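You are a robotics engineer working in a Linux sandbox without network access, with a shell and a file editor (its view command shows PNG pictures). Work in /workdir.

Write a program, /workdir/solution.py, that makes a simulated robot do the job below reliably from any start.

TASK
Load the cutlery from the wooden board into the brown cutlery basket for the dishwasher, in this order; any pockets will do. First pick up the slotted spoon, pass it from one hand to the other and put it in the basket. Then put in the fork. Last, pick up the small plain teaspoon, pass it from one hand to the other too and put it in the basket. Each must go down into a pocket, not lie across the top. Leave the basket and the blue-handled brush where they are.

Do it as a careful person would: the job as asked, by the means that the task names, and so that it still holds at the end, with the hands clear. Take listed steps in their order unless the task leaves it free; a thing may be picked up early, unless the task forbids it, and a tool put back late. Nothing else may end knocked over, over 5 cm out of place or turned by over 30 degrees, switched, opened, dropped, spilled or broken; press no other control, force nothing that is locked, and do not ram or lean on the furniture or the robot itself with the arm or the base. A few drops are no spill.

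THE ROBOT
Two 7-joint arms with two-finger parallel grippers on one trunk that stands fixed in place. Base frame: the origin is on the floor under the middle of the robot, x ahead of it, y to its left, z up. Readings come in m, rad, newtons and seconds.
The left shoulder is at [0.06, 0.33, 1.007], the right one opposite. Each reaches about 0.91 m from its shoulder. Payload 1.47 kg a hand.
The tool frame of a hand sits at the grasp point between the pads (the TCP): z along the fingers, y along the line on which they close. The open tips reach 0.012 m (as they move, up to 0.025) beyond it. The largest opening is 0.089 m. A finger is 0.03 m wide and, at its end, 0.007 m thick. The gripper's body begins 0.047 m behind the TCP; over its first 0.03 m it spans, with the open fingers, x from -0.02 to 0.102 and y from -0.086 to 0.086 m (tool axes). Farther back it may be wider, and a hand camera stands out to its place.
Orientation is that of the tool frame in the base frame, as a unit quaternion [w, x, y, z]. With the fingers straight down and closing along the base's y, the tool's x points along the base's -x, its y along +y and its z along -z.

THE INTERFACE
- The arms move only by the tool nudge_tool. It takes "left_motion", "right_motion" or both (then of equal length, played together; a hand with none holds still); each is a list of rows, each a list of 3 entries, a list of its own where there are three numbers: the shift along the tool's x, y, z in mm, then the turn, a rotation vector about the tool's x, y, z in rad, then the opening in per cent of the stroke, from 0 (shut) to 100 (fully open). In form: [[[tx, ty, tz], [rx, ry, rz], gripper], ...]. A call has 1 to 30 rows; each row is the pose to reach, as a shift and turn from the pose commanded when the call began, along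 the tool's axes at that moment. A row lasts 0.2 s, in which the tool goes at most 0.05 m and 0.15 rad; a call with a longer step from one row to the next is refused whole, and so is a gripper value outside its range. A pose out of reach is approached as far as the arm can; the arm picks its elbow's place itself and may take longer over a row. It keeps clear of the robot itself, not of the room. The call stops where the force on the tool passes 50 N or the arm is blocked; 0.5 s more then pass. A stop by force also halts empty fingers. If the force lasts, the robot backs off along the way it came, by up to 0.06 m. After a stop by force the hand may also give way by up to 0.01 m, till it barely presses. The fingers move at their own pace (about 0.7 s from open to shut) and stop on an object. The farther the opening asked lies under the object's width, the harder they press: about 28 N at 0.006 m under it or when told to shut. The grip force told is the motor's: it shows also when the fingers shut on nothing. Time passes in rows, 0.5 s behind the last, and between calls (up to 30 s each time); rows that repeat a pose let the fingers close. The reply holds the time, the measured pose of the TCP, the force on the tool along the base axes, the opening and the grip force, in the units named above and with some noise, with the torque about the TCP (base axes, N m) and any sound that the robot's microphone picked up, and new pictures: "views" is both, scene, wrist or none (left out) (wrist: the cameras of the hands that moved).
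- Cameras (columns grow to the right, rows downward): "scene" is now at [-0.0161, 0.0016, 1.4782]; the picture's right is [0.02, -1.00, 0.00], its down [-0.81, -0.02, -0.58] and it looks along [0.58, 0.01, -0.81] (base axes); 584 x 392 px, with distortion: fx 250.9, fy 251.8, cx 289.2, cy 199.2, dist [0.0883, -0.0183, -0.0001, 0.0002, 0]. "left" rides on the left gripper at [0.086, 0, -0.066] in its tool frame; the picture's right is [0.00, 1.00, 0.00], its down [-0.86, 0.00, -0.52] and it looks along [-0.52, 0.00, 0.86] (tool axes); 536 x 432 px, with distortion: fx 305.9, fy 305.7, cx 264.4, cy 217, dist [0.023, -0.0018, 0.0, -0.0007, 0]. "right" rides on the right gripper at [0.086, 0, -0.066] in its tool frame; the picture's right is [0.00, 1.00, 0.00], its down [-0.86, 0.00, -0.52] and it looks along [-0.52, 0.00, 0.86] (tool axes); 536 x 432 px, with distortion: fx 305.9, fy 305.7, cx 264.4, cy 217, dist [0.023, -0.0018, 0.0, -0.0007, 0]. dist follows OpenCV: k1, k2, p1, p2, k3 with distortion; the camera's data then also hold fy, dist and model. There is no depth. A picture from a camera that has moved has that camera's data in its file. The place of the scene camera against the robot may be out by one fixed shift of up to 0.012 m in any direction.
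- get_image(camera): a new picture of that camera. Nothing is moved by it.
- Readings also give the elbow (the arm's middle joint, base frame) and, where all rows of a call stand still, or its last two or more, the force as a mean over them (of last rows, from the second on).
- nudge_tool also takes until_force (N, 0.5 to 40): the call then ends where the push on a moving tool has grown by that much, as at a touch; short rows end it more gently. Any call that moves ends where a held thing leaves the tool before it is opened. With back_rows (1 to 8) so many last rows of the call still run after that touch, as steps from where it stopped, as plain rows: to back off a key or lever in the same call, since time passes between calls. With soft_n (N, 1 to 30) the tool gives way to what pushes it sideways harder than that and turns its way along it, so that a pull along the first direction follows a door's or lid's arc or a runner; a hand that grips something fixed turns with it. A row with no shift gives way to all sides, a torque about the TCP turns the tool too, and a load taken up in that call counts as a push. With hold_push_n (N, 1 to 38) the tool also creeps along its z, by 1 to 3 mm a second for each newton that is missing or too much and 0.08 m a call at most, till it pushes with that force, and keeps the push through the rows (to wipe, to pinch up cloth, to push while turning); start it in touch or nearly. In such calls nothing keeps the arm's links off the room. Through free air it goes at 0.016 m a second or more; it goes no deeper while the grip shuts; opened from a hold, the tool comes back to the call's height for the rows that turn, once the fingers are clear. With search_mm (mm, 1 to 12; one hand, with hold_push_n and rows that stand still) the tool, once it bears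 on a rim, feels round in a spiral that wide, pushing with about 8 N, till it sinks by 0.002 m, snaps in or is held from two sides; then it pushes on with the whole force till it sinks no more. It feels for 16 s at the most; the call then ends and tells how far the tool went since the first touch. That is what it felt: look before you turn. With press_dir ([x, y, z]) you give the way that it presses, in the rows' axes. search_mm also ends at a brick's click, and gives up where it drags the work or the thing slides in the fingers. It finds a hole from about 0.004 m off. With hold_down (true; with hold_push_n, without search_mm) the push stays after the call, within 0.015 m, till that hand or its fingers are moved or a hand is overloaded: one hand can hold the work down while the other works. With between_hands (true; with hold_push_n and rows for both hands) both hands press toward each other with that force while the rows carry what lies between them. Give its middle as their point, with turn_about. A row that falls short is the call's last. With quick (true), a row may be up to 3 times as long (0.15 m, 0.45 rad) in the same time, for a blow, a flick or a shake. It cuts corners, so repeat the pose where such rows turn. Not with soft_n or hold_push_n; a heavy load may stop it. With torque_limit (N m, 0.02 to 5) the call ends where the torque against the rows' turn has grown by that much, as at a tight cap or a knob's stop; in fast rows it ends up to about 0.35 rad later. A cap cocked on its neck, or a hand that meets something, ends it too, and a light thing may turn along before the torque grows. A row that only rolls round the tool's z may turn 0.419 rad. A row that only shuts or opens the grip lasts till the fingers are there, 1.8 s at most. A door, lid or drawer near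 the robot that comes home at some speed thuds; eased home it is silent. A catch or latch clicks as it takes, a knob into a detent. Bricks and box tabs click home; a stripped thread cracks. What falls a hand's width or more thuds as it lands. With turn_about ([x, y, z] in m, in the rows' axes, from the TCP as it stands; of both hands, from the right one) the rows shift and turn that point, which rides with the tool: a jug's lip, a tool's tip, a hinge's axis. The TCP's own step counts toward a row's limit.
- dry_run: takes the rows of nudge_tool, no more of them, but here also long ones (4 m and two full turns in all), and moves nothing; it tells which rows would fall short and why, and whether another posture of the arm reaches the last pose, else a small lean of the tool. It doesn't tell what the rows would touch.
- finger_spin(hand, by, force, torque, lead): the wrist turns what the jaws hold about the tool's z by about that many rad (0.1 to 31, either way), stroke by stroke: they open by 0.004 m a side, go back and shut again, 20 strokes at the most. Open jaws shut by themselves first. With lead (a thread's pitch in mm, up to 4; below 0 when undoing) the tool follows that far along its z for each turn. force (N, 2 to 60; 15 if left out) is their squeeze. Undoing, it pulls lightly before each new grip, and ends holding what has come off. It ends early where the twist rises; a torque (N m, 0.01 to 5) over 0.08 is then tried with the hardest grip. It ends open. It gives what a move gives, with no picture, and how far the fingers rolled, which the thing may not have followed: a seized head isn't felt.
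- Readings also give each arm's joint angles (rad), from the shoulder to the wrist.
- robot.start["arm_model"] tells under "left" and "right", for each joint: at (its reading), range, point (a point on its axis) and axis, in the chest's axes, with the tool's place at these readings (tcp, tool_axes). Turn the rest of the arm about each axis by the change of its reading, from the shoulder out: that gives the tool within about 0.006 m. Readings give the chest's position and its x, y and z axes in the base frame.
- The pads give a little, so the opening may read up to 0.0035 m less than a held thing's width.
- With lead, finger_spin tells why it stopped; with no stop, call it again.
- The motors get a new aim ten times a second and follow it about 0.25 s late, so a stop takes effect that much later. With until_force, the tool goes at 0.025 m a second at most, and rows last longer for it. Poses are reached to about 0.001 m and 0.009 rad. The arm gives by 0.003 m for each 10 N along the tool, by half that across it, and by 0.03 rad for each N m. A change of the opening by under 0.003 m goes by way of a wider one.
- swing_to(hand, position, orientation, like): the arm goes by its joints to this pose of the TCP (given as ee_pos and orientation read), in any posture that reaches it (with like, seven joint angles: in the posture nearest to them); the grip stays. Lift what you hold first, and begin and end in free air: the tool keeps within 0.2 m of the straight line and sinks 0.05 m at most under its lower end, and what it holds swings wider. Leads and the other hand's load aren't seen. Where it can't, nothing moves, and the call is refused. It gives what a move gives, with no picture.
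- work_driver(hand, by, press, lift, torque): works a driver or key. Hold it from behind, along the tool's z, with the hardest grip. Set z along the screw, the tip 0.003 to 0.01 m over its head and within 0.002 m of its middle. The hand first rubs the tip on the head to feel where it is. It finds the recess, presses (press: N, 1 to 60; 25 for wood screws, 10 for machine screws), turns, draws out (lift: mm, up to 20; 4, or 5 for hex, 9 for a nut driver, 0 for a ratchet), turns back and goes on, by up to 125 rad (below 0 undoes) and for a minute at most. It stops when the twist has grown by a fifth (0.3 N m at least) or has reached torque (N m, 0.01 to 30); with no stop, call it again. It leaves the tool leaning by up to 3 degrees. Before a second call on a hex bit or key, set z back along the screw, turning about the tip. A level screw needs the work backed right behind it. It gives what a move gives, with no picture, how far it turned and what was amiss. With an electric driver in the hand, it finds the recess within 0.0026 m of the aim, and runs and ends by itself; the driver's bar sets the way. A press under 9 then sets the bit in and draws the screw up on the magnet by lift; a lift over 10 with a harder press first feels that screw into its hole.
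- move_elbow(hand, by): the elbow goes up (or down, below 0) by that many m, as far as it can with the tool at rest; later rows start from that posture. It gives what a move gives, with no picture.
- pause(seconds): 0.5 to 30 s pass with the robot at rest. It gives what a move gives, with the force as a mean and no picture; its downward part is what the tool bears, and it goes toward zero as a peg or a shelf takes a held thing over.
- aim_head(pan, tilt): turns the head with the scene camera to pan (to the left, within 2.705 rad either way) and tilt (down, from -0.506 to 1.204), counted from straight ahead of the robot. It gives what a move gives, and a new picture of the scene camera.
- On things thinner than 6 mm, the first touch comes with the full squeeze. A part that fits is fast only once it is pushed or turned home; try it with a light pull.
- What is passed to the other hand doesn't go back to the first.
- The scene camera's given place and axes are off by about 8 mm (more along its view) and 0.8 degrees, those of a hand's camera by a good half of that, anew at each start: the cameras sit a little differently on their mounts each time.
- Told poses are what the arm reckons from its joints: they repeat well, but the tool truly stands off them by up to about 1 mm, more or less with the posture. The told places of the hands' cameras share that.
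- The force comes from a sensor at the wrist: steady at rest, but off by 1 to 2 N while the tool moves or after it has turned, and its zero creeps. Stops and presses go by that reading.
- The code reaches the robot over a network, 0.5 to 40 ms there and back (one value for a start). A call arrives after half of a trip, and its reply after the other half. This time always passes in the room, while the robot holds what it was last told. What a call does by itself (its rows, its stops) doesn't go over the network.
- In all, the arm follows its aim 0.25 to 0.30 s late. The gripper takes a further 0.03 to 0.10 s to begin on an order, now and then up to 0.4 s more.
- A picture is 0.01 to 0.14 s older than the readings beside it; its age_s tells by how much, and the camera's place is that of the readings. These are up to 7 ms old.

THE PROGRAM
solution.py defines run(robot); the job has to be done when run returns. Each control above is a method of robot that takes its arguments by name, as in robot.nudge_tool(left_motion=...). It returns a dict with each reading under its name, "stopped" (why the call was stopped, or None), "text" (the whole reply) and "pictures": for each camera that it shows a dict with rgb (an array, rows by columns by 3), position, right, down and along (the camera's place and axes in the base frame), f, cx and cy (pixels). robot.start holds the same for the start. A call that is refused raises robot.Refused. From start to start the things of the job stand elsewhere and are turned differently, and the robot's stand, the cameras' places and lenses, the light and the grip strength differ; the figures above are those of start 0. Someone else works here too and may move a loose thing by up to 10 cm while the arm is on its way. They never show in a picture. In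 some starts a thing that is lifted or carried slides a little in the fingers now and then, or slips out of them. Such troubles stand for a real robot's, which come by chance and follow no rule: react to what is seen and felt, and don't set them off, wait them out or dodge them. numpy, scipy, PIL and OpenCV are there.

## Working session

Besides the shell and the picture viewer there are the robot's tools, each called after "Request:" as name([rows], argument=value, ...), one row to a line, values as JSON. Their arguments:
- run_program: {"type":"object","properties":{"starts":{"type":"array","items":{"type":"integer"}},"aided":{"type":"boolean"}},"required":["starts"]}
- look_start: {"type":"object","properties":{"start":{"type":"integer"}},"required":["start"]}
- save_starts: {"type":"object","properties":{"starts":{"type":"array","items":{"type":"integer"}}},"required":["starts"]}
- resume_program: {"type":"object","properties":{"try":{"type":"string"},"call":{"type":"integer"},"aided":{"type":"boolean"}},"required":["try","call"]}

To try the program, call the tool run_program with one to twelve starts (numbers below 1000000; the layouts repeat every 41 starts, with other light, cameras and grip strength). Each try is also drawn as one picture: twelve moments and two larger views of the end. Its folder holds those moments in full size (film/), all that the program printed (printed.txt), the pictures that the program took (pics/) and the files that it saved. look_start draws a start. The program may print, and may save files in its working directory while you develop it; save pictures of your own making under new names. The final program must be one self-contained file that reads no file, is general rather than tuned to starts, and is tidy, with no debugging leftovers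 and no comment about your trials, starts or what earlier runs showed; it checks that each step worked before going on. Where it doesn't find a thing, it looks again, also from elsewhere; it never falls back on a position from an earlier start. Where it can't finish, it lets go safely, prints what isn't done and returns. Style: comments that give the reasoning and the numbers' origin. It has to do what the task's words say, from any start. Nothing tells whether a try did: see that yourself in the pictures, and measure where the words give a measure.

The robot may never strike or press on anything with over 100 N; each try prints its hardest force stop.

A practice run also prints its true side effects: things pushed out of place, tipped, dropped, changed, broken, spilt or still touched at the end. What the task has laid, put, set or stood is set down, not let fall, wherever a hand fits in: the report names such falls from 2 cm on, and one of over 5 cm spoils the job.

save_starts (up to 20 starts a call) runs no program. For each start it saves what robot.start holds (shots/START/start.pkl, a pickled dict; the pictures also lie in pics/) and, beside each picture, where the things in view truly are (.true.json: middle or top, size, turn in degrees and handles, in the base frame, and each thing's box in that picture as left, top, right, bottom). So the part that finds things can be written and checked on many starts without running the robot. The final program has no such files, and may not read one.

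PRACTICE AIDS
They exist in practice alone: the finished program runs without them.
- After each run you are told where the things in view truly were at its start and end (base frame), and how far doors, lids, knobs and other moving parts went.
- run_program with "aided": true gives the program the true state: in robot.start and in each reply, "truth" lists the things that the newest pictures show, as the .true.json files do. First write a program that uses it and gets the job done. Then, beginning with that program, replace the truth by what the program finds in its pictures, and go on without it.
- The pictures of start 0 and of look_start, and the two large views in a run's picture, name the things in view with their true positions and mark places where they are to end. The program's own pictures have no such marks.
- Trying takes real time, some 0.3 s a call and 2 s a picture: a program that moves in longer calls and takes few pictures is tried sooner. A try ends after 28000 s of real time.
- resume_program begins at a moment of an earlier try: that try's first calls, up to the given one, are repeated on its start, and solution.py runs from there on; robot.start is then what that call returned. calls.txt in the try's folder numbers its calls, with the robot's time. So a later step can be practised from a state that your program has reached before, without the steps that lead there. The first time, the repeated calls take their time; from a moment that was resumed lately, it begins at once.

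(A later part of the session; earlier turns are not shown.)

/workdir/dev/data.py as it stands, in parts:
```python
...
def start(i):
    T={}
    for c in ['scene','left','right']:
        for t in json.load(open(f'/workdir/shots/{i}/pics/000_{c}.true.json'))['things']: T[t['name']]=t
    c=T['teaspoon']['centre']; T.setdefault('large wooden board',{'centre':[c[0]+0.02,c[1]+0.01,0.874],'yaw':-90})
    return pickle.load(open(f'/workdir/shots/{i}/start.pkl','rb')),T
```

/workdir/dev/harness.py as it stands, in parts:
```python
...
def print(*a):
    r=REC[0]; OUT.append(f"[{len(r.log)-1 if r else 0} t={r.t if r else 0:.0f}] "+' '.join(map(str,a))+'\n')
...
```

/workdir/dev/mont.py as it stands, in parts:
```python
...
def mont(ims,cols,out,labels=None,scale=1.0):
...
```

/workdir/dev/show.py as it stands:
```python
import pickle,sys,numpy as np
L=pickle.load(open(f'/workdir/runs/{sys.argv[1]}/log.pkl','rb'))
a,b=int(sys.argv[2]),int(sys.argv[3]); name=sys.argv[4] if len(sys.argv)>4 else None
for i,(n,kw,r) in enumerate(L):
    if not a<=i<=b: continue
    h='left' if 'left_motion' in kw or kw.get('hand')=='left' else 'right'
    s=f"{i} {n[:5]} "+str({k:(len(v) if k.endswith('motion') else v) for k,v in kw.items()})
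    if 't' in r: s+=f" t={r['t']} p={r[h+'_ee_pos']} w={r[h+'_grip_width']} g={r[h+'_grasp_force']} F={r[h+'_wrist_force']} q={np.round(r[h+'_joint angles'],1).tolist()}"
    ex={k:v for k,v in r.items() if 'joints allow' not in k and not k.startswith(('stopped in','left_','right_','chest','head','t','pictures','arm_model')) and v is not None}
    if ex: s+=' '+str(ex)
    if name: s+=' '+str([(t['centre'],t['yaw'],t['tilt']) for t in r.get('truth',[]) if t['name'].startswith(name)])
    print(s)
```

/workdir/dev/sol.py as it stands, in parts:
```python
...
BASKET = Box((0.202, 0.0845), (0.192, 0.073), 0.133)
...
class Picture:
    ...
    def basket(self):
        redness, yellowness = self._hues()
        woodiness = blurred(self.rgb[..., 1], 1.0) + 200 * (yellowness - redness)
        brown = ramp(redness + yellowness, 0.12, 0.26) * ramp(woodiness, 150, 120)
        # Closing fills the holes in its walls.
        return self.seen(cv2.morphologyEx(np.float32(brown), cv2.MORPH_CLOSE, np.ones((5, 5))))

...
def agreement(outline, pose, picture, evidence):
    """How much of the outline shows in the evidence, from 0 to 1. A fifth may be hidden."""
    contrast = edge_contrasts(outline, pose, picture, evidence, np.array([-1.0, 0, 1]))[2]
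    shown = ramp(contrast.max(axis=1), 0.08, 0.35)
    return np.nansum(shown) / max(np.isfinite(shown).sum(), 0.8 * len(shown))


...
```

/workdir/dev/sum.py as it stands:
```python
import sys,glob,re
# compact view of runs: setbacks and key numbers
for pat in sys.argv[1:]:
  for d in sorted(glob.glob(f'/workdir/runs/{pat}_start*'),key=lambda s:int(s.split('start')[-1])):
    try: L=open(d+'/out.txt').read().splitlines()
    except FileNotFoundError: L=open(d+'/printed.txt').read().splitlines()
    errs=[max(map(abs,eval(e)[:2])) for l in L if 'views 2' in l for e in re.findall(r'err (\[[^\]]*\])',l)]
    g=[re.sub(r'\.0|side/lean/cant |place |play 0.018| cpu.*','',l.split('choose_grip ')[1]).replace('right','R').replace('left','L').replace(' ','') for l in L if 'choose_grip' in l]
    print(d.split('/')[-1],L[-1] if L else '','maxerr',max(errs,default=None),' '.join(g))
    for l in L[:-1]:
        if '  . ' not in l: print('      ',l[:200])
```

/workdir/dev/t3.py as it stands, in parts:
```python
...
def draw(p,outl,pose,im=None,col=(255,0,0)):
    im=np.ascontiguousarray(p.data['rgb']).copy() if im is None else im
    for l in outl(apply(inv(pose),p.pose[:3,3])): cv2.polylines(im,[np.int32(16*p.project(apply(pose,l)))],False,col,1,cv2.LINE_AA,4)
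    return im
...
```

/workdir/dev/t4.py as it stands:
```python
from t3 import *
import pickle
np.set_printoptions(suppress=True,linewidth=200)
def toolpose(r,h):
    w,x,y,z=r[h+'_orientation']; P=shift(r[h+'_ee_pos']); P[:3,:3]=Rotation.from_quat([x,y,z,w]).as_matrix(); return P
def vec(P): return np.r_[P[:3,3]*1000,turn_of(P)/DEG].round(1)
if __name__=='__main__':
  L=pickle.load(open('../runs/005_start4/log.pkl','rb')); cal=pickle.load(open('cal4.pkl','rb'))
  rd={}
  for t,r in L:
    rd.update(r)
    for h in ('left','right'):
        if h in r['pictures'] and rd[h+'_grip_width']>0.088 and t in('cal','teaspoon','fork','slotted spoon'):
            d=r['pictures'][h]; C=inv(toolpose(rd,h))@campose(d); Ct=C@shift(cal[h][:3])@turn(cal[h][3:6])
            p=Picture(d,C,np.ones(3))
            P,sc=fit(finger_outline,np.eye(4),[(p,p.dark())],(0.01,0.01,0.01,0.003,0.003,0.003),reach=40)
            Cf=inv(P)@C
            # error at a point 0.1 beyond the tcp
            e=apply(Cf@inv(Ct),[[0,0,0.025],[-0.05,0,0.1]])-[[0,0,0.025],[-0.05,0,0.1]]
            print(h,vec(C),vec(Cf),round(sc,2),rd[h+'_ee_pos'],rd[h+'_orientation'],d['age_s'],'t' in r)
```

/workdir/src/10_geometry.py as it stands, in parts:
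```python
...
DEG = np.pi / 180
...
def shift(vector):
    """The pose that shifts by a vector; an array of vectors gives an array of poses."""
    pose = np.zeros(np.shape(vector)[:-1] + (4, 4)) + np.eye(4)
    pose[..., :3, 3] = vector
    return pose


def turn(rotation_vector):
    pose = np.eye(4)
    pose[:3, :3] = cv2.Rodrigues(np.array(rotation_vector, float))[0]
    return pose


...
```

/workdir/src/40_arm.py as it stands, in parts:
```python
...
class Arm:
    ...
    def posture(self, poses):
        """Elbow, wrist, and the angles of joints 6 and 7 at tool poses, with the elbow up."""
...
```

Request:
run_program(starts=[0,1,2,4,5,6,7,8,9,10], aided=true)

```text
start 0: the program ran to its end; ended at 86 s after 42 calls; force stops 0; side effects: slotted spoon is still touched; picture: runs/009_start0/film.png
truly, at the start (base frame, m): slotted spoon middle [0.456, -0.289, 0.89], turned -34.0 degrees; cutlery basket middle [0.55, 0.15, 0.934], turned 146.0 degrees; fork middle [0.441, -0.189, 0.89], turned 0.0 degrees; teaspoon middle [0.57, -0.409, 0.887], turned 0.0 degrees
truly, at the end (base frame, m): slotted spoon middle [0.537, -0.282, 0.969], turned 0.0 degrees; cutlery basket middle [0.55, 0.15, 0.934], turned 146.0 degrees; fork middle [0.441, -0.189, 0.89], turned 0.0 degrees; teaspoon middle [0.57, -0.409, 0.887], turned 0.0 degrees; large wooden board middle [0.59, -0.399, 0.874], turned -90.0 degrees
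truly, parts that move: right bench cupboard door turns from 0 (shut) to 108 (open) degrees: 0 at the start, 0 to 0 on the way, 0 at the end

start 1: the program ran to its end; ended at 161 s after 85 calls; force stops 0; side effects: none; picture: runs/009_start1/film.png
truly, at the start (base frame, m): slotted spoon middle [0.605, -0.286, 0.89], turned -178.0 degrees; cutlery basket middle [0.559, 0.111, 0.934], turned 101.0 degrees; fork middle [0.507, -0.093, 0.89], turned 23.0 degrees; teaspoon middle [0.62, -0.35, 0.887], turned 0.0 degrees
truly, at the end (base frame, m): slotted spoon middle [0.708, -0.263, 0.89], turned 174.0 degrees; cutlery basket middle [0.559, 0.111, 0.934], turned 101.0 degrees; fork middle [0.507, -0.093, 0.89], turned 23.0 degrees; teaspoon middle [0.62, -0.35, 0.887], turned 0.0 degrees
truly, parts that move: right bench cupboard door turns from 0 (shut) to 108 (open) degrees: 0 at the start, 0 to 0 on the way, 0 at the end

start 2: the program ran to its end; ended at 177 s after 75 calls; force stops 0; side effects: fork is still touched; picture: runs/009_start2/film.png
truly, at the start (base frame, m): slotted spoon middle [0.634, -0.009, 0.89], turned 141.0 degrees; cutlery basket middle [0.565, 0.465, 0.934], turned 156.0 degrees; fork middle [0.526, 0.124, 0.889], turned 16.0 degrees; teaspoon middle [0.67, -0.119, 0.887], turned 0.0 degrees; large wooden board middle [0.69, -0.109, 0.874], turned -90.0 degrees
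truly, at the end (base frame, m): slotted spoon middle [0.57, 0.401, 0.949], turned 38.0 degrees; cutlery basket middle [0.565, 0.465, 0.934], turned 156.0 degrees; fork middle [0.314, 0.419, 1.142], turned 35.0 degrees; teaspoon middle [0.67, -0.119, 0.887], turned 0.0 degrees
truly, parts that move: top bench drawer unit drawer slides from 0 (shut) to 475 (open) mm: 0 at the start, 0 to 0 on the way, 0 at the end; left bench cupboard door turns from 0 (shut) to 108 (open) degrees: 0 at the start, 0 to 0 on the way, 0 at the end; second bench drawer unit drawer slides from 0 (shut) to 475 (open) mm: 0 at the start, 0 to 0 on the way, 0 at the end

start 4: the program ran to its end; ended at 694 s after 232 calls; force stops 0; side effects: none; picture: runs/009_start4/film.png
truly, at the start (base frame, m): slotted spoon middle [0.49, 0.024, 0.89], turned 0.0 degrees; cutlery basket middle [0.486, 0.518, 0.934], turned 169.0 degrees; fork middle [0.525, 0.099, 0.89], turned 169.0 degrees; teaspoon middle [0.57, -0.096, 0.887], turned 0.0 degrees; large wooden board middle [0.59, -0.086, 0.874], turned -90.0 degrees; dish brush middle [0.59, -0.216, 0.9], turned 0.0 degrees
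truly, at the end (base frame, m): slotted spoon middle [0.53, 0.433, 0.957], turned 114.0 degrees; cutlery basket middle [0.486, 0.518, 0.934], turned 169.0 degrees; fork middle [0.496, 0.39, 0.958], turned 82.0 degrees; teaspoon middle [0.537, 0.084, 0.887], turned -72.0 degrees
truly, parts that move: top bench drawer unit drawer slides from 0 (shut) to 475 (open) mm: 0 at the start, 0 to 0 on the way, 0 at the end; left bench cupboard door turns from 0 (shut) to 108 (open) degrees: 0 at the start, 0 to 0 on the way, 0 at the end; second bench drawer unit drawer slides from 0 (shut) to 475 (open) mm: 0 at the start, 0 to 0 on the way, 0 at the end

start 5: the program ran to its end; ended at 255 s after 98 calls; force stops 0; side effects: none; picture: runs/009_start5/film.png
truly, at the start (base frame, m): slotted spoon middle [0.655, 0.046, 0.89], turned 176.0 degrees; cutlery basket middle [0.641, 0.602, 0.934], turned -67.0 degrees; fork middle [0.57, 0.202, 0.89], turned 127.0 degrees; teaspoon middle [0.62, -0.024, 0.887], turned 0.0 degrees; large wooden board middle [0.64, -0.014, 0.874], turned -90.0 degrees; dish brush middle [0.64, -0.144, 0.9], turned 0.0 degrees
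truly, at the end (base frame, m): slotted spoon middle [0.564, 0.496, 0.962], turned 177.0 degrees; cutlery basket middle [0.641, 0.602, 0.934], turned -67.0 degrees; fork middle [0.496, 0.563, 0.959], turned -64.0 degrees; teaspoon middle [0.658, 0.654, 0.937], turned 29.0 degrees
truly, parts that move: top bench drawer unit drawer slides from 0 (shut) to 475 (open) mm: 0 at the start, 0 to 0 on the way, 0 at the end; second bench drawer unit drawer slides from 0 (shut) to 475 (open) mm: 0 at the start, 0 to 0 on the way, 0 at the end; left bench cupboard door turns from 0 (shut) to 108 (open) degrees: 0 at the start, 0 to 0 on the way, 0 at the end; main switch turns from 0 (shut) to 90 (open) degrees: 0 at the start, 0 to 0 on the way, 0 at the end; belt switch turns from 0 (shut) to 50 (open) degrees: 0 at the start, 0 to 0 on the way, 0 at the end; green wash button slides from 0 (shut) to 4 (open) mm: -0 at the start, -0 to -0 on the way, -0 at the end; red stop button slides from 0 (shut) to 4 (open) mm: -0 at the start, -0 to -0 on the way, -0 at the end

start 6: the program ran to its end; ended at 162 s after 88 calls; force stops 0; side effects: none; picture: runs/009_start6/film.png
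truly, at the start (base frame, m): slotted spoon middle [0.476, -0.262, 0.89], turned 111.0 degrees; cutlery basket middle [0.64, 0.321, 0.934], turned -80.0 degrees; fork middle [0.553, -0.083, 0.89], turned -149.0 degrees; teaspoon middle [0.62, -0.32, 0.887], turned 0.0 degrees
truly, at the end (base frame, m): slotted spoon middle [0.476, -0.262, 0.89], turned 111.0 degrees; cutlery basket middle [0.64, 0.321, 0.934], turned -80.0 degrees; fork middle [0.553, -0.083, 0.89], turned -149.0 degrees; teaspoon middle [0.62, -0.32, 0.887], turned 0.0 degrees
truly, parts that move: right bench cupboard door turns from 0 (shut) to 108 (open) degrees: 0 at the start, 0 to 0 on the way, 0 at the end

start 7: the program ran to its end; ended at 188 s after 76 calls; force stops 0; side effects: fork is still touched; picture: runs/009_start7/film.png
truly, at the start (base frame, m): slotted spoon middle [0.451, -0.023, 0.89], turned -170.0 degrees; cutlery basket middle [0.564, 0.339, 0.934], turned 142.0 degrees; fork middle [0.562, 0.051, 0.89], turned 178.0 degrees; teaspoon middle [0.57, -0.187, 0.887], turned 0.0 degrees
truly, at the end (base frame, m): slotted spoon middle [0.604, 0.287, 0.96], turned -165.0 degrees; cutlery basket middle [0.564, 0.339, 0.934], turned 142.0 degrees; fork middle [0.382, 0.326, 1.166], turned 87.0 degrees; teaspoon middle [0.57, -0.187, 0.887], turned 0.0 degrees
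truly, parts that move: top bench drawer unit drawer slides from 0 (shut) to 475 (open) mm: 0 at the start, 0 to 0 on the way, 0 at the end; left bench cupboard door turns from 0 (shut) to 108 (open) degrees: 0 at the start, 0 to 0 on the way, 0 at the end

start 8: the program ran to its end; ended at 40 s after 17 calls; force stops 0; side effects: none; picture: runs/009_start8/film.png
truly, at the start (base frame, m): slotted spoon middle [0.495, 0.07, 0.89], turned -9.0 degrees; cutlery basket middle [0.572, 0.528, 0.934], turned 49.0 degrees; fork middle [0.605, 0.214, 0.89], turned 154.0 degrees; teaspoon middle [0.62, -0.041, 0.887], turned 0.0 degrees
truly, at the end (base frame, m): slotted spoon middle [0.495, 0.07, 0.89], turned -9.0 degrees; cutlery basket middle [0.572, 0.528, 0.934], turned 49.0 degrees; fork middle [0.605, 0.214, 0.89], turned 154.0 degrees; teaspoon middle [0.62, -0.041, 0.887], turned 0.0 degrees
truly, parts that move: top bench drawer unit drawer slides from 0 (shut) to 475 (open) mm: 0 at the start, 0 to 0 on the way, 0 at the end

start 9: the program ran to its end; ended at 256 s after 104 calls; force stops 0; side effects: none; picture: runs/009_start9/film.png
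truly, at the start (base frame, m): slotted spoon middle [0.539, 0.048, 0.89], turned -166.0 degrees; cutlery basket middle [0.541, 0.443, 0.934], turned 83.0 degrees; fork middle [0.401, 0.168, 0.89], turned 89.0 degrees; teaspoon middle [0.57, -0.047, 0.887], turned 0.0 degrees; large wooden board middle [0.59, -0.037, 0.874], turned -90.0 degrees; dish brush middle [0.59, -0.167, 0.9], turned 0.0 degrees
truly, at the end (base frame, m): slotted spoon middle [0.56, 0.423, 0.961], turned -66.0 degrees; cutlery basket middle [0.541, 0.443, 0.934], turned 83.0 degrees; fork middle [0.486, 0.472, 0.959], turned -97.0 degrees; teaspoon middle [0.366, 0.446, 0.939], turned -52.0 degrees
truly, parts that move: top bench drawer unit drawer slides from 0 (shut) to 475 (open) mm: 0 at the start, 0 to 0 on the way, 0 at the end; left bench cupboard door turns from 0 (shut) to 108 (open) degrees: 0 at the start, 0 to 0 on the way, 0 at the end; red stop button slides from 0 (shut) to 4 (open) mm: -0 at the start, -0 to -0 on the way, -0 at the end; green wash button slides from 0 (shut) to 4 (open) mm: -0 at the start, -0 to -0 on the way, -0 at the end; second bench drawer unit drawer slides from 0 (shut) to 475 (open) mm: 0 at the start, 0 to 0 on the way, 0 at the end; belt switch turns from 0 (shut) to 50 (open) degrees: 0 at the start, 0 to 0 on the way, 0 at the end

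start 10: the program ran to its end; ended at 720 s after 256 calls; force stops 0; side effects: none; picture: runs/009_start10/film.png
truly, at the start (base frame, m): slotted spoon middle [0.428, -0.126, 0.89], turned 18.0 degrees; cutlery basket middle [0.502, 0.394, 0.934], turned 179.0 degrees; fork middle [0.587, 0.004, 0.89], turned -160.0 degrees; teaspoon middle [0.535, -0.22, 0.887], turned 0.0 degrees; large wooden board middle [0.555, -0.21, 0.874], turned -90.0 degrees; dish brush middle [0.555, -0.34, 0.9], turned 0.0 degrees
truly, at the end (base frame, m): slotted spoon middle [0.565, 0.373, 0.959], turned -123.0 degrees; cutlery basket middle [0.502, 0.394, 0.934], turned 179.0 degrees; fork middle [0.473, 0.25, 0.94], turned -1.0 degrees; teaspoon middle [0.539, 0.433, 0.933], turned 89.0 degrees
truly, parts that move: left bench cupboard door turns from 0 (shut) to 108 (open) degrees: 0 at the start, 0 to 0 on the way, 0 at the end; top bench drawer unit drawer slides from 0 (shut) to 475 (open) mm: 0 at the start, 0 to 0 on the way, 0 at the end; right bench cupboard door turns from 0 (shut) to 108 (open) degrees: 0 at the start, 0 to 0 on the way, 0 at the end; red stop button slides from 0 (shut) to 4 (open) mm: -0 at the start, -0 to -0 on the way, -0 at the end; belt switch turns from 0 (shut) to 50 (open) degrees: 0 at the start, 0 to 0 on the way, 0 at the end; main switch turns from 0 (shut) to 90 (open) degrees: 0 at the start, 0 to 0 on the way, 0 at the end; green wash button slides from 0 (shut) to 4 (open) mm: -0 at the start, -0 to -0 on the way, -0 at the end; second bench drawer unit drawer slides from 0 (shut) to 475 (open) mm: 0 at the start, 0 to 0 on the way, 0 at the end
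```

```bash
cd /workdir && python3 dev/sum.py 009
```

```text
009_start0 [42 t=86] END cpu 13 maxerr 2 R096[0,0,0]
       [28 t=73] slotted spoon: the left hand fell short of its goal
       [31 t=76] slotted spoon: the left hand fell short of its goal
       [34 t=79] slotted spoon: the left hand fell short of its goal
       [37 t=82] slotted spoon: the left hand fell short of its goal
       [38 t=83] slotted spoon: the left hand fell short of its goal
       [39 t=84] slotted spoon: the left hand fell short of its goal
       [40 t=84] slotted spoon: the left hand fell short of its goal
       [41 t=85] slotted spoon: the left hand fell short of its goal
       [41 t=85] gave up on the slotted spoon
       [42 t=86] Traceback (most recent call last):
         File "solution.py", line 1365, in run
           try: _run(robot)
                ~~~~^^^^^^^
         File "solution.py", line 1310, in run
           job.park(arm)
           ~~~~~~~~^^^^^
         File "solution.py", line 1029, in park
           self.go(arm, pose)
           ~~~~~~~^^^^^^^^^^^
         File "solution.py", line 1021, in go
           arm.travel(pose, self.counter.level, self.counter.obstacles(), opening)
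           ~~~~~~~~~~^^^^^^^^^^^^^^^^^^^^^^^^^^^^^^^^^^^^^^^^^^^^^^^^^^^^^^^^^^^^^
         File "solution.py", line 746, in travel
           self.move(*poses, goal, opening=opening)
           ~~~~~~~~~^^^^^^^^^^^^^^^^^^^^^^^^^^^^^^^
         File "solution.py", line 696, in move
           raise Setback(f"the {self.side} hand fell short of its goal")
       <run_path>.Setback: the left hand fell short of its goal
       
009_start1 [85 t=161] END cpu 41 maxerr 1 R096[180,12,0] R096[180,12,0] R096[180,12,0] R096[180,12,0] R096[180,12,0] R096[180,12,0] R096[180,12,0] R096[180,12,0]
       [24 t=58] slotted spoon: the fingers came down on something
       [30 t=64] slotted spoon: it is not where it was
       [39 t=87] slotted spoon: the fingers came down on something
       [48 t=101] slotted spoon: the fingers came down on something
       [57 t=115] slotted spoon: the fingers came down on something
       [66 t=129] slotted spoon: the fingers came down on something
       [75 t=143] slotted spoon: the fingers came down on something
       [84 t=157] slotted spoon: the fingers came down on something
       [84 t=157] gave up on the slotted spoon
009_start2 [75 t=177] END cpu 20 maxerr 1 R096[0,0,0] L0.15[0,-12,0]
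       [43 t=113] slotted spoon: the basket is not where it was
       [55 t=148] fork: the left hand fell short of its goal
       [59 t=155] fork: the left hand fell short of its goal
       [63 t=160] fork: the left hand fell short of its goal
       [67 t=165] fork: the left hand fell short of its goal
       [71 t=170] fork: the left hand fell short of its goal
       [72 t=171] fork: the left hand fell short of its goal
       [73 t=172] fork: the left hand fell short of its goal
       [74 t=173] fork: the left hand fell short of its goal
       [74 t=173] gave up on the fork
       [75 t=177] Traceback (most recent call last):
         File "solution.py", line 1365, in run
           try: _run(robot)
                ~~~~^^^^^^^
         File "solution.py", line 1310, in run
           job.park(arm)
           ~~~~~~~~^^^^^
         File "solution.py", line 1029, in park
           self.go(arm, pose)
           ~~~~~~~^^^^^^^^^^^
         File "solution.py", line 1021, in go
           arm.travel(pose, self.counter.level, self.counter.obstacles(), opening)
           ~~~~~~~~~~^^^^^^^^^^^^^^^^^^^^^^^^^^^^^^^^^^^^^^^^^^^^^^^^^^^^^^^^^^^^^
         File "solution.py", line 746, in travel
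           self.move(*poses, goal, opening=opening)
           ~~~~~~~~~^^^^^^^^^^^^^^^^^^^^^^^^^^^^^^^
         File "solution.py", line 696, in move
           raise Setback(f"the {self.side} hand fell short of its goal")
       <run_path>.Setback: the left hand fell short of its goal
       
009_start4 [232 t=694] END cpu 336 maxerr 2 R096[0,0,0] R096[0,0,0] L0.15[180,0,0] L0.15[180,0,0] L0.15[180,0,0] L0.15[180,0,0] L0.15[180,0,0] L0.15[180,0,0] L0.15[180,0,0] L0.15[180,0,0] R072[0,0,0] L0.115[0,-12,0] L024[180,-12,0] L024[180,-12,0] L024[180,-12,0] L024[180,-12,0] L024[180,-12,0] L024[180,-12,0]
       [24 t=58] slotted spoon: the fingers came down on something
       [58 t=138] fork: the fingers came down on something
       [70 t=162] fork: the fingers came down on something
       [82 t=184] fork: the fingers came down on something
       [94 t=207] fork: the fingers came down on something
       [106 t=231] fork: the fingers came down on something
       [115 t=250] fork: the fingers came down on something
       [124 t=269] fork: the fingers came down on something
       [162 t=358] teaspoon: it slipped out of the left hand
       [177 t=414] teaspoon: the fingers came down on something
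       [186 t=462] teaspoon: the fingers came down on something
       [195 t=507] teaspoon: the fingers came down on something
       [204 t=552] teaspoon: the fingers came down on something
       [213 t=598] teaspoon: the fingers came down on something
       [222 t=643] teaspoon: the fingers came down on something
       [231 t=688] teaspoon: the fingers came down on something
       [231 t=688] gave up on the teaspoon
009_start5 [98 t=255] END cpu 29 maxerr 2 R096[0,-12,0] R096[180,12,0] R096[0,-12,0] L0.15[180,12,0] R072[0,0,0]
       [25 t=66] slotted spoon: the right hand shut on nothing
       [53 t=144] slotted spoon: the basket is not where it was
       [71 t=191] fork: the basket is not where it was
       [97 t=252] teaspoon: the basket is not where it was
009_start6 [88 t=162] END cpu 33 maxerr 1 R096[0,0,0] R096[0,0,0] R096[0,0,0] R096[0,0,0] R096[0,0,0] R096[0,0,0] R096[0,0,0] R096[0,0,0]
       [24 t=57] slotted spoon: the fingers came down on something
       [33 t=72] slotted spoon: the fingers came down on something
       [42 t=86] slotted spoon: the fingers came down on something
       [51 t=100] slotted spoon: the fingers came down on something
       [60 t=116] slotted spoon: the fingers came down on something
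       [69 t=129] slotted spoon: the fingers came down on something
       [78 t=144] slotted spoon: the fingers came down on something
       [87 t=158] slotted spoon: the fingers came down on something
       [87 t=158] gave up on the slotted spoon
009_start7 [76 t=188] END cpu 21 maxerr 2 R096[0,0,0] L0.15[0,-12,0]
       [55 t=153] fork: the left hand fell short of its goal
       [60 t=165] fork: the left hand fell short of its goal
       [64 t=170] fork: the left hand fell short of its goal
       [68 t=174] fork: the left hand fell short of its goal
       [72 t=179] fork: the left hand fell short of its goal
       [73 t=180] fork: the left hand fell short of its goal
       [74 t=182] fork: the left hand fell short of its goal
       [75 t=183] fork: the left hand fell short of its goal
       [75 t=183] gave up on the fork
       [76 t=188] Traceback (most recent call last):
         File "solution.py", line 1365, in run
           try: _run(robot)
                ~~~~^^^^^^^
         File "solution.py", line 1310, in run
           job.park(arm)
           ~~~~~~~~^^^^^
         File "solution.py", line 1029, in park
           self.go(arm, pose)
           ~~~~~~~^^^^^^^^^^^
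         File "solution.py", line 1021, in go
           arm.travel(pose, self.counter.level, self.counter.obstacles(), opening)
           ~~~~~~~~~~^^^^^^^^^^^^^^^^^^^^^^^^^^^^^^^^^^^^^^^^^^^^^^^^^^^^^^^^^^^^^
         File "solution.py", line 746, in travel
           self.move(*poses, goal, opening=opening)
           ~~~~~~~~~^^^^^^^^^^^^^^^^^^^^^^^^^^^^^^^
         File "solution.py", line 696, in move
           raise Setback(f"the {self.side} hand fell short of its goal")
       <run_path>.Setback: the left hand fell short of its goal
       
009_start8 [17 t=40] END cpu 2 maxerr None 
       [16 t=37] the basket is not where it was
009_start9 [104 t=256] END cpu 25 maxerr 2 R096[0,0,0] L0.15[180,12,0] R072[0,0,0] R072[0,0,0]
       [72 t=180] teaspoon: it slipped out of the right hand
009_start10 [256 t=720] END cpu 317 maxerr 2 R096[0,0,0] R096[0,0,0] L0.15[0,0,0] R0.15[0,-12,0] R0.15[0,-12,0] R0.15[180,12,0] R0.15[0,-12,0] R072[0,0,0] R072[0,0,0] R072[0,0,0] L024[180,-12,0] L024[180,-12,0] L024[180,0,0] L024[180,0,22]play009 L0.115[180,25,10]play009
       [27 t=61] slotted spoon: it slipped out of the right hand
       [68 t=166] fork: it slipped out of the left hand
       [85 t=210] fork: it slipped out of the right hand
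       [103 t=258] fork: it slipped out of the right hand
       [139 t=348] teaspoon: stopped in row 10 (right hand): the arm was blocked (forearm on something outside); the commanded pose is now the measured one
       [140 t=351] teaspoon: it slipped out of the right hand
       [164 t=410] teaspoon: it slipped out of the left hand
       [193 t=490] teaspoon: it is not where it was
       [217 t=564] teaspoon: it is not where it was
       [243 t=640] teaspoon: it is not where it was
       [249 t=678] teaspoon: it is not where it was
       [255 t=716] teaspoon: it is not where it was
       [255 t=716] gave up on the teaspoon
```

```bash
cd /workdir && sed -i "s|^L=pickle.load(open(f'/workdir/runs/{sys.argv\[1\]}/log.pkl','rb'))|&[0]|" dev/show.py && sed -i "s|ex={k:v for k,v in r.items() if 'joints allow' not in k and|ex={k[:60]:str(v)[:150] for k,v in r.items() if 'joints allow' not in k and|" dev/show.py && python3 - <<'E'
p='/workdir/dev/sum.py'; s=open(p).read()
s=s.replace("""    for l in L[:-1]:
        if '  . ' not in l: print('      ',l[:200])""","""    last=None
    for l in L[:-1]:
        if '  . ' in l or l.startswith(' ') or not l: continue
        m=l.split('] ',1)[-1]
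        if m==last: print(' '+l.split(' ')[0][1:],end='')
        else: print(('\\n' if last else '')+'     ',l[:170],end='')
        last=m
    if last: print()""").replace("' '.join(g))","' '.join(k for k,_ in itertools.groupby(g)))").replace("import sys,","import itertools,sys,")
open(p,'w').write(s)
E
for s in 0 1 2 4 5 6 7 8 9 10; do echo -n "$s: "; grep -h "find_box" runs/009_start$s/out.txt | sed 's/.*find_box//; s/cpu.*//' | tr '\n' ';'; echo; grep -h "survey" runs/009_start$s/out.txt | sed 's/.*survey//; s/cpu.*//'; done; python3 dev/show.py 009_start0 26 29;  python3 dev/show.py 009_start2 53 55; python3 dev/show.py 009_start7 53 55; python3 dev/show.py 009_start10 137 140
```

```text
0:  [594, -404, 881] yaw 90.0 seen 0.95 ; [560, 150, 1000] yaw 55.0 seen 1.00 ; [551, 151, 998] yaw 56.1 seen 0.64 ;
 board [586, -401, 877] yaw 90.3 basket [551, 151, 998] yaw 56.1 TRUE [([0.55, 0.15, 0.934], 146.0), ([0.59, -0.399, 0.874], -90.0)] 
1:  [666, -328, 869] yaw 89.8 seen 1.00 ; [574, 124, 999] yaw 11.3 seen 1.00 ; [552, 109, 996] yaw 12.8 seen 0.62 ;
 board [640, -339, 875] yaw 90.2 basket [552, 109, 996] yaw 12.8 TRUE [([0.559, 0.111, 0.934], 101.0), ([0.64, -0.34, 0.874], -90.0)] 
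2:  [696, -107, 872] yaw 90.3 seen 1.00 ; [568, 474, 997] yaw 66.2 seen 0.96 ; [573, 474, 999] yaw 66.9 seen 0.63 ; [574, 473, 999] yaw 66.5 seen 0.51 ;
 board [693, -109, 878] yaw 90.3 basket [573, 474, 999] yaw 66.9 TRUE [([0.565, 0.465, 0.934], 156.0), ([0.69, -0.109, 0.874], -90.0)] 
4:  [600, -90, 886] yaw 88.5 seen 1.00 ; [519, 529, 1007] yaw 77.9 seen 0.95 ; [487, 516, 997] yaw 79.0 seen 0.64 ; [486, 518, 997] yaw 78.7 seen 0.87 ; [485, 519, 997] yaw 78.9 seen 0.67 ;
 board [592, -85, 876] yaw 89.9 basket [487, 516, 997] yaw 79.0 TRUE [([0.486, 0.518, 0.934], 169.0), ([0.59, -0.086, 0.874], -90.0)] 
5:  [651, -22, 890] yaw 90.1 seen 1.00 ; [648, 598, 1013] yaw 22.8 seen 1.00 ; [636, 604, 998] yaw 25.3 seen 0.65 ; [635, 605, 998] yaw 25.1 seen 0.55 ; [635, 605, 998] yaw 25.1 seen 0.54 ; [635, 605, 998] yaw 25.2 seen 0.57 ;
 board [640, -12, 877] yaw 90.3 basket [636, 604, 998] yaw 25.3 TRUE [([0.641, 0.602, 0.934], -67.0), ([0.64, -0.014, 0.874], -90.0)] 
6:  [642, -319, 879] yaw 89.9 seen 0.96 ; [654, 327, 993] yaw -170.1 seen 0.99 ; [634, 320, 996] yaw -169.2 seen 0.76 ;
 board [639, -308, 875] yaw 89.9 basket [634, 320, 996] yaw -169.2 TRUE [([0.64, 0.321, 0.934], -80.0), ([0.64, -0.31, 0.874], -90.0)] 
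7:  [603, -156, 880] yaw 90.8 seen 0.99 ; [577, 367, 999] yaw 52.9 seen 0.98 ; [563, 343, 998] yaw 51.7 seen 0.66 ; [566, 340, 998] yaw 53.6 seen 0.70 ;
 board [588, -177, 877] yaw 90.1 basket [563, 343, 998] yaw 51.7 TRUE [([0.564, 0.339, 0.934], 142.0), ([0.59, -0.177, 0.874], -90.0)] 
8:  [661, -27, 887] yaw 90.1 seen 0.99 ; [596, 542, 1011] yaw 138.3 seen 0.99 ; [566, 535, 998] yaw 138.9 seen 0.52 ;
9:  [612, -36, 893] yaw 89.9 seen 0.99 ; [563, 450, 1012] yaw 173.5 seen 1.00 ; [532, 443, 999] yaw 172.8 seen 0.71 ; [532, 443, 999] yaw -7.1 seen 0.71 ; [532, 443, 999] yaw 173.0 seen 0.70 ; [532, 443, 999] yaw -7.3 seen 0.71 ;
 board [592, -37, 878] yaw 90.1 basket [532, 443, 999] yaw 172.8 TRUE [([0.541, 0.443, 0.934], 83.0), ([0.59, -0.037, 0.874], -90.0)] 
10:  [559, -217, 874] yaw 89.3 seen 1.00 ; [511, 395, 1002] yaw 87.6 seen 0.95 ; [501, 392, 999] yaw 89.4 seen 0.97 ; [499, 392, 999] yaw 89.6 seen 0.77 ; [500, 392, 999] yaw 89.4 seen 0.84 ;
 board [553, -209, 878] yaw 89.8 basket [501, 392, 999] yaw 89.4 TRUE [([0.502, 0.394, 0.934], 179.0), ([0.555, -0.21, 0.874], -90.0)] 
26 nudge {'right_motion': 1} t=63.8 p=[0.4561, -0.29, 0.9347] w=0.0109 g=28.2 F=[-0.1, 0.0, -0.8] q=[-0.1, -0.2, 0.1, 2.4, 0.0, 1.0, 0.7]
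27 nudge {'right_motion': 9} t=66.2 p=[0.5482, -0.2817, 0.9821] w=0.0105 g=27.5 F=[0.0, -0.1, -0.7] q=[-0.0, 0.5, 0.2, 1.3, -0.0, 1.9, 0.1]
28 nudge {'left_motion': 26} t=73.2 p=[0.397, -0.2094, 1.0613] w=0.0443 g=0.0 F=[0.0, 0.0, -0.1] q=[0.7, 0.4, 0.8, 1.6, -1.3, 1.3, 0.4] {'left hand out of reach, approached as far as the arm can': 'row 23 (row 23: the arm would meet the other arm; short by 0.004 m and 0.017 rad)'}
29 nudge {'left_motion': 2} t=74.3 p=[0.3974, -0.209, 1.0615] w=0.062 g=0.1 F=[-0.1, -0.2, -0.3] q=[0.7, 0.4, 0.8, 1.6, -1.3, 1.3, 0.4]
53 nudge {'left_motion': 18} t=136.9 p=[0.6345, -0.2844, 1.0474] w=0.0221 g=24.9 F=[0.8, -0.5, 0.2] q=[0.9, 0.8, -0.1, 1.1, -1.4, 0.4, 1.7]
54 nudge {'left_motion': 30} t=143.8 p=[0.6076, 0.2036, 1.1255] w=0.0218 g=25.4 F=[0.7, 1.9, -0.9] q=[1.4, -0.4, -1.1, 2.0, -3.1, -0.1, -0.6]
55 nudge {'left_motion': 26} t=147.8 p=[0.5939, 0.4822, 1.1947] w=0.0218 g=25.2 F=[0.7, 3.8, -2.6] q=[1.5, -0.8, -1.5, 1.5, -3.1, -0.7, -3.0] {'left hand out of reach, approached as far as the arm can': 'row 17 (row 17: joint 5, 7 at its end (1 is at the shoulder); short by 0.009 m and 0.052 rad)'}
53 nudge {'left_motion': 28} t=142.0 p=[0.4798, -0.4106, 1.0442] w=0.022 g=28.1 F=[4.1, 1.5, 2.9] q=[1.2, 0.9, -0.1, 1.0, -1.4, 0.4, 1.6]
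54 nudge {'left_motion': 30} t=148.9 p=[0.5217, 0.0294, 1.1192] w=0.022 g=28.3 F=[-2.1, 1.9, -1.4] q=[1.2, -0.2, -0.6, 2.1, -3.0, -0.0, -0.5]
55 nudge {'left_motion': 27} t=153.0 p=[0.5455, 0.2984, 1.204] w=0.022 g=27.8 F=[-4.3, -1.4, -3.4] q=[1.3, -0.7, -1.1, 1.8, -3.1, -0.5, -3.0] {'left hand out of reach, approached as far as the arm can': 'row 18 (row 18: joint 5, 7 at its end (1 is at the shoulder); short by 0.005 m and 0.035 rad)'}
137 nudge {'right_motion': 5} t=343.6 p=[0.5375, -0.2195, 0.9052] w=0.0064 g=27.1 F=[0.2, -0.1, 0.0] q=[2.3, -1.7, -1.1, 1.9, -1.5, 2.0, 1.1]
138 nudge {'right_motion': 1} t=344.3 p=[0.5375, -0.2186, 0.9349] w=0.0064 g=27.3 F=[0.6, -0.2, -0.5] q=[2.3, -1.6, -1.1, 1.9, -1.4, 2.0, 1.1]
139 nudge {'right_motion': 19} t=347.6 p=[0.5445, -0.146, 0.9682] w=0.0052 g=0.0 F=[0.0, 0.7, -0.1] q=[2.3, -1.7, -1.1, 1.9, -1.4, 1.8, 1.9] {'stopped': 'stopped in row 10 (right hand): the arm was blocked (forearm on something outside); the commanded pose is now the measured one', 'hardest press of base, trunk or arm so far': '32 N', 'stops so far': '1'}
140 nudge {'right_motion': 12} t=350.6 p=[0.5053, -0.0282, 0.9286] w=0.0 g=20.3 F=[-0.1, -0.2, -0.1] q=[2.7, -1.5, -1.2, 1.7, -1.4, 1.9, 1.0] {'hardest press of base, trunk or arm so far': '32 N', 'stops so far': '1'}
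```

```bash
cd /workdir/dev && cat > j1.py <<'E'
from t4 import *
import sys,types
def load(run):
    L,N=pickle.load(open(f'../runs/{run}/log.pkl','rb'))
    rb=types.SimpleNamespace(start=L[0][2],get_image=lambda camera:L[0][2])
    return L,N,{h:Arm(rb,h,dict(L[0][2])) for h in('left','right')}
if __name__=='__main__':
  L,N,A=load(sys.argv[1]); h=sys.argv[2]; a,b=int(sys.argv[3]),int(sys.argv[4])
  for i,(n,kw,r) in enumerate(L):
    if a<=i<=b and (len(kw.get(h+'_motion',[]))>5 or kw.get('hand')==h) and 't' in r:
        P=toolpose(r,h); e,w,bend,roll=A[h].posture(P)[:4]
        print(i,n[:5],len(kw.get(h+'_motion',[])),np.round(P[:3,3],2),'z',np.round(P[:3,2],1),'q',np.round(r[h+'_joint angles'],1),'de',np.round(r[h+'_elbow']-e,2),round(bend,1),round(roll,1))
E
python3 j1.py 009_start10 right 0 140; python3 -c "
import pickle,numpy as np
s=pickle.load(open('../shots/0/start.pkl','rb'))
for h in ('left','right'): print(s['arm_model'][h]['range'])
"; grep -l dry_run ../runs/*/calls.txt
```

```text
4 nudge 29 [ 0.28 -0.53  1.21] z [-0.  0. -1.] q [ 0.1 -0.6 -0.5  1.8 -0.3  1.9 -0.4] de [-0.06 -0.1  -0.02] 1.8 -0.7
6 nudge 13 [ 0.53 -0.26  1.28] z [ 0.3  0.3 -0.9] q [ 0.4 -0.1 -0.4  1.3  0.2  1.6 -0.7] de [-0.   -0.01 -0.  ] 1.6 -0.7
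8 nudge 13 [ 0.51 -0.39  0.98] z [ 0.3  0.2 -0.9] q [ 0.3 -0.3 -0.5  2.4  0.2  0.7 -0.8] de [-0.01 -0.04 -0.  ] 0.8 -1.0
10 nudge 13 [ 0.28 -0.53  1.21] z [ 0. -0. -1.] q [ 0.  -0.6 -0.4  1.8 -0.2  1.9 -0.4] de [-0.05 -0.09 -0.01] 1.8 -0.7
18 nudge 16 [ 0.38 -0.11  1.02] z [ 0.4 -0.1 -0.9] q [-0.  -0.6  0.7  2.4  0.1  1.   0.8] de [-0.07  0.09 -0.02] 1.0 1.2
20 nudge 12 [ 0.39 -0.09  1.02] z [ 0.3 -0.2 -0.9] q [ 0.2 -0.4  0.6  2.3 -0.2  1.1 -0. ] de [-0.05  0.05 -0.01] 1.1 0.2
22 nudge 8 [ 0.43 -0.12  0.94] z [ 0. -0. -1.] q [ 0.1 -0.1  0.4  2.3  0.1  1.   0.1] de [-0.01  0.02 -0.  ] 1.0 0.2
24 nudge 7 [ 0.43 -0.12  0.91] z [ 0.  0. -1.] q [ 0.1 -0.1  0.4  2.3  0.   0.9  0.2] de [-0.01  0.01 -0.  ] 0.9 0.2
27 nudge 21 [ 0.43 -0.12  0.94] z [ 0.  0. -1.] q [ 0.1 -0.1  0.4  2.3  0.1  1.   0.2] de [-0.01  0.02 -0.  ] 1.0 0.2
30 nudge 16 [ 0.28 -0.53  1.21] z [ 0.  0. -1.] q [-0.2 -0.5 -0.3  1.8 -0.2  1.9 -0.5] de [-0.04 -0.06 -0.01] 1.8 -0.7
34 nudge 15 [ 0.37 -0.12  1.01] z [ 0.4 -0.1 -0.9] q [-0.2 -0.8  0.8  2.5  0.3  1.   0.7] de [-0.1   0.14 -0.04] 1.0 1.2
36 nudge 12 [ 0.38 -0.1   1.02] z [ 0.3 -0.2 -0.9] q [-0.  -0.5  0.7  2.3 -0.   1.1 -0.1] de [-0.07  0.08 -0.02] 1.1 0.2
38 nudge 8 [ 0.42 -0.13  0.94] z [-0.  0. -1.] q [-0.2 -0.2  0.7  2.3  0.1  1.   0.1] de [-0.02  0.03 -0.  ] 1.0 0.2
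40 nudge 7 [ 0.42 -0.13  0.91] z [ 0.  0. -1.] q [-0.2 -0.1  0.7  2.3  0.1  0.9  0.1] de [-0.01  0.02 -0.  ] 0.9 0.2
43 nudge 21 [ 0.5  -0.04  1.  ] z [ 0.1  0.7 -0.7] q [-0.2 -0.1  0.6  2.2  1.   0.8  1.5] de [-0.    0.01 -0.  ] 0.8 1.5
49 nudge 19 [ 0.28 -0.53  1.21] z [ 0. -0. -1.] q [-0.3 -0.5 -0.3  1.8 -0.1  1.8 -0.6] de [-0.03 -0.04 -0.  ] 1.8 -0.7
74 nudge 17 [ 0.52 -0.1   1.15] z [ 0.2  0.3 -0.9] q [ 0.2 -0.1  0.2  1.7  0.3  1.2 -0.8] de [-0.  0. -0.] 1.2 -0.7
76 nudge 21 [ 0.56 -0.01  1.01] z [ 0.2 -0.3 -0.9] q [ 0.6  0.5  0.2  1.3 -0.5  1.5  1.9] de [ 0.01 -0.01 -0.  ] 1.5 1.8
78 nudge 10 [ 0.5  -0.03  0.99] z [ 0.6 -0.2 -0.8] q [ 0.5 -0.   0.2  2.2 -0.9  0.8  1.6] de [-0.  0.  0.] 0.8 1.6
80 nudge 17 [ 0.58 -0.12  0.94] z [ 0.   0.2 -1. ] q [0.3 0.3 0.  1.8 0.2 1.  1.9] de [ 0. -0.  0.] 1.0 1.9
82 nudge 7 [ 0.58 -0.11  0.91] z [ 0.   0.2 -1. ] q [0.3 0.3 0.1 1.8 0.2 0.9 1.9] de [ 0. -0. -0.] 0.9 1.9
85 nudge 21 [ 0.55 -0.04  1.05] z [ 0.9  0.  -0.5] q [ 0.3 -0.1  0.3  2.2 -1.6  0.5  2.2] de [-0.    0.01  0.  ] 0.5 2.2
90 nudge 18 [ 0.28 -0.53  1.21] z [ 0.  0. -1.] q [ 0.7 -0.9 -0.6  1.7 -0.6  2.1 -0. ] de [-0.06 -0.22 -0.06] 1.8 -0.7
94 nudge 19 [ 0.5  -0.01  1.01] z [ 0.3 -0.2 -0.9] q [ 0.8  0.1 -0.1  1.8 -0.4  1.1  1.4] de [-0.  0. -0.] 1.1 1.4
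96 nudge 8 [ 0.48 -0.01  1.  ] z [ 0.5 -0.2 -0.9] q [ 0.9  0.  -0.   2.1 -0.6  0.9  2.3] de [-0. -0.  0.] 0.9 2.3
98 nudge 8 [ 0.57 -0.1   0.94] z [-0.1  0.2 -1. ] q [ 0.6  0.3 -0.3  1.7  0.3  1.1  1.4] de [-0.01  0.02 -0.  ] 1.1 1.5
100 nudge 7 [ 0.57 -0.09  0.91] z [-0.1  0.2 -1. ] q [ 0.6  0.4 -0.3  1.8  0.4  1.   1.4] de [-0.01  0.02 -0.  ] 1.0 1.5
103 nudge 19 [ 0.54 -0.03  1.04] z [ 0.9  0.  -0.4] q [ 0.7 -0.1 -0.   2.2 -1.6  0.6  2.1] de [ 0. -0.  0.] 0.6 2.1
106 nudge 18 [ 0.28 -0.53  1.21] z [-0.  0. -1.] q [ 0.9 -0.9 -0.7  1.7 -0.6  2.1  0.1] de [-0.05 -0.24 -0.08] 1.8 -0.7
110 nudge 19 [ 0.62 -0.07  1.02] z [-0.1  0.4 -0.9] q [ 2.7 -1.  -1.6  1.3 -0.7  1.5 -1. ] de [ 0.07 -0.12 -0.08] 1.4 -1.6
112 nudge 6 [ 0.57 -0.08  1.01] z [ 0.2  0.5 -0.9] q [ 2.2 -1.  -1.4  2.  -0.9  0.9 -0.9] de [ 0.11 -0.2  -0.12] 0.7 -1.9
114 nudge 28 [ 0.64 -0.08  0.94] z [-0.1  0.2 -1. ] q [ 2.9 -0.8 -2.2  1.3 -0.4  1.3  1.7] de [ 0.04 -0.08 -0.03] 1.3 1.3
116 nudge 7 [ 0.63 -0.07  0.91] z [-0.1  0.2 -1. ] q [ 2.9 -0.8 -2.3  1.3 -0.4  1.2  1.7] de [ 0.04 -0.08 -0.03] 1.2 1.3
119 nudge 17 [ 0.55 -0.03  1.05] z [ 0.9 -0.  -0.4] q [ 2.5  0.2 -1.9  2.2 -1.6  0.5  2.1] de [-0.03  0.04 -0.  ] 0.7 2.1
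120 nudge 12 [0.46 0.25 1.18] z [ 0.9 -0.  -0.4] q [ 1.9  0.6 -1.   1.3 -0.6  0.9  1.4] de [-0.07  0.03 -0.02] 1.2 1.6
123 nudge 30 [0.45 0.25 1.02] z [ 0.9 -0.  -0.4] q [ 1.9  0.8 -1.   1.6 -0.7  0.7  1.7] de [-0.1   0.04 -0.04] 1.1 2.0
126 nudge 25 [ 0.28 -0.53  1.21] z [ 0.  0. -1.] q [ 1.8 -1.4 -0.3  1.6 -0.9  2.8  0.8] de [ 0.13 -0.33 -0.17] 1.8 -0.7
130 nudge 14 [ 0.49 -0.22  1.01] z [ 0.4  0.  -0.9] q [ 2.2 -1.6 -0.9  2.3 -1.5  2.   1.2] de [ 0.25 -0.21 -0.28] 0.7 0.4
132 nudge 6 [ 0.48 -0.19  1.  ] z [ 0.5 -0.2 -0.9] q [ 2.3 -1.4 -1.   2.3 -1.6  2.1  1. ] de [ 0.26 -0.16 -0.22] 0.9 0.5
134 nudge 8 [ 0.54 -0.22  0.94] z [-0.  0. -1.] q [ 2.3 -1.6 -1.1  1.9 -1.4  2.1  1.1] de [ 0.15 -0.2  -0.27] 1.0 0.2
136 nudge 7 [ 0.54 -0.22  0.91] z [ 0.  0. -1.] q [ 2.3 -1.7 -1.1  1.9 -1.5  2.   1.1] de [ 0.14 -0.21 -0.29] 0.9 0.2
139 nudge 19 [ 0.54 -0.15  0.97] z [ 0.1  0.3 -0.9] q [ 2.3 -1.7 -1.1  1.9 -1.4  1.8  1.9] de [ 0.17 -0.2  -0.29] 0.9 0.8
140 nudge 12 [ 0.51 -0.03  0.93] z [ 0.  0. -1.] q [ 2.7 -1.5 -1.2  1.7 -1.4  1.9  1. ] de [ 0.18 -0.14 -0.23] 1.0 0.2
[[-3.05433, 3.05433], [-2.02458, 2.05949], [-3.05433, 3.05433], [-0.05236, 3.15905], [-3.05433, 3.05433], [-1.65806, 3.10669], [-3.05433, 3.05433]]
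[[-3.05433, 3.05433], [-2.02458, 2.05949], [-3.05433, 3.05433], [-0.05236, 3.15905], [-3.05433, 3.05433], [-1.65806, 3.10669], [-3.05433, 3.05433]]
../runs/002_start0/calls.txt
../runs/004_start0/calls.txt
```

```bash
cd /workdir/dev && grep -h -i -m3 "dry\|short" ../runs/004_start0/printed.txt ../runs/002_start0/printed.txt | cut -c1-500; cat > b1.py <<'E'
from j1 import *
from scipy.optimize import least_squares
ims=[]
for s in (0,1,2,5,6,8,9,10):
    L,N,A=load(f'009_start{s}'); _,T=start(s)
    K=shift([*T['cutlery basket']['centre'][:2],1.001])@turn(Z*(T['cutlery basket']['yaw']+90)*DEG)
    for n in N:
        if n[0]=='basket':
            d,pose,hid,cast=n[2]; p=Picture(d,pose,cast); p.hidden=hid
            im=draw(p,BASKET.outline,K,col=(0,255,0)); draw(p,BASKET.outline,n[3],im)
            if len(ims)<8: ims+=[im[...,::-1],ev(p.basket())]
            print(s,np.round(cast,2),round(agreement(BASKET.outline,K,p,p.basket()),2))
            break
mont(ims,4,'../tmp/m.png',scale=0.9)
E
python3 b1.py
```

```text
{'stopped': None, 'text': 'right hand would fall short: row 2, 3 (row 2: joint 7 at its end (1 is at the shoulder); short by 0.002 m and 1.431 rad; no clear posture reaches the last pose from here)', 'right hand would fall short': 'row 2, 3 (row 2: joint 7 at its end (1 is at the shoulder); short by 0.002 m and 1.431 rad; no clear posture reaches the last pose from here)', 'truth': [{'name': 'slotted spoon', 'centre': [0.456, -0.289, 0.89], 'size': [0.188, 0.048, 0.02], 'yaw': -34.0, 'tilt': 0, 
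0 [0.99 1.   1.02] 0.69
1 [0.99 1.   0.96] 0.46
2 [1.05 1.   1.  ] 0.57
5 [1.07 1.   0.99] 0.76
6 [1.05 1.   1.  ] 0.89
9 [1.03 1.   1.01] 0.68
10 [1.01 1.   0.99] 1.0
```

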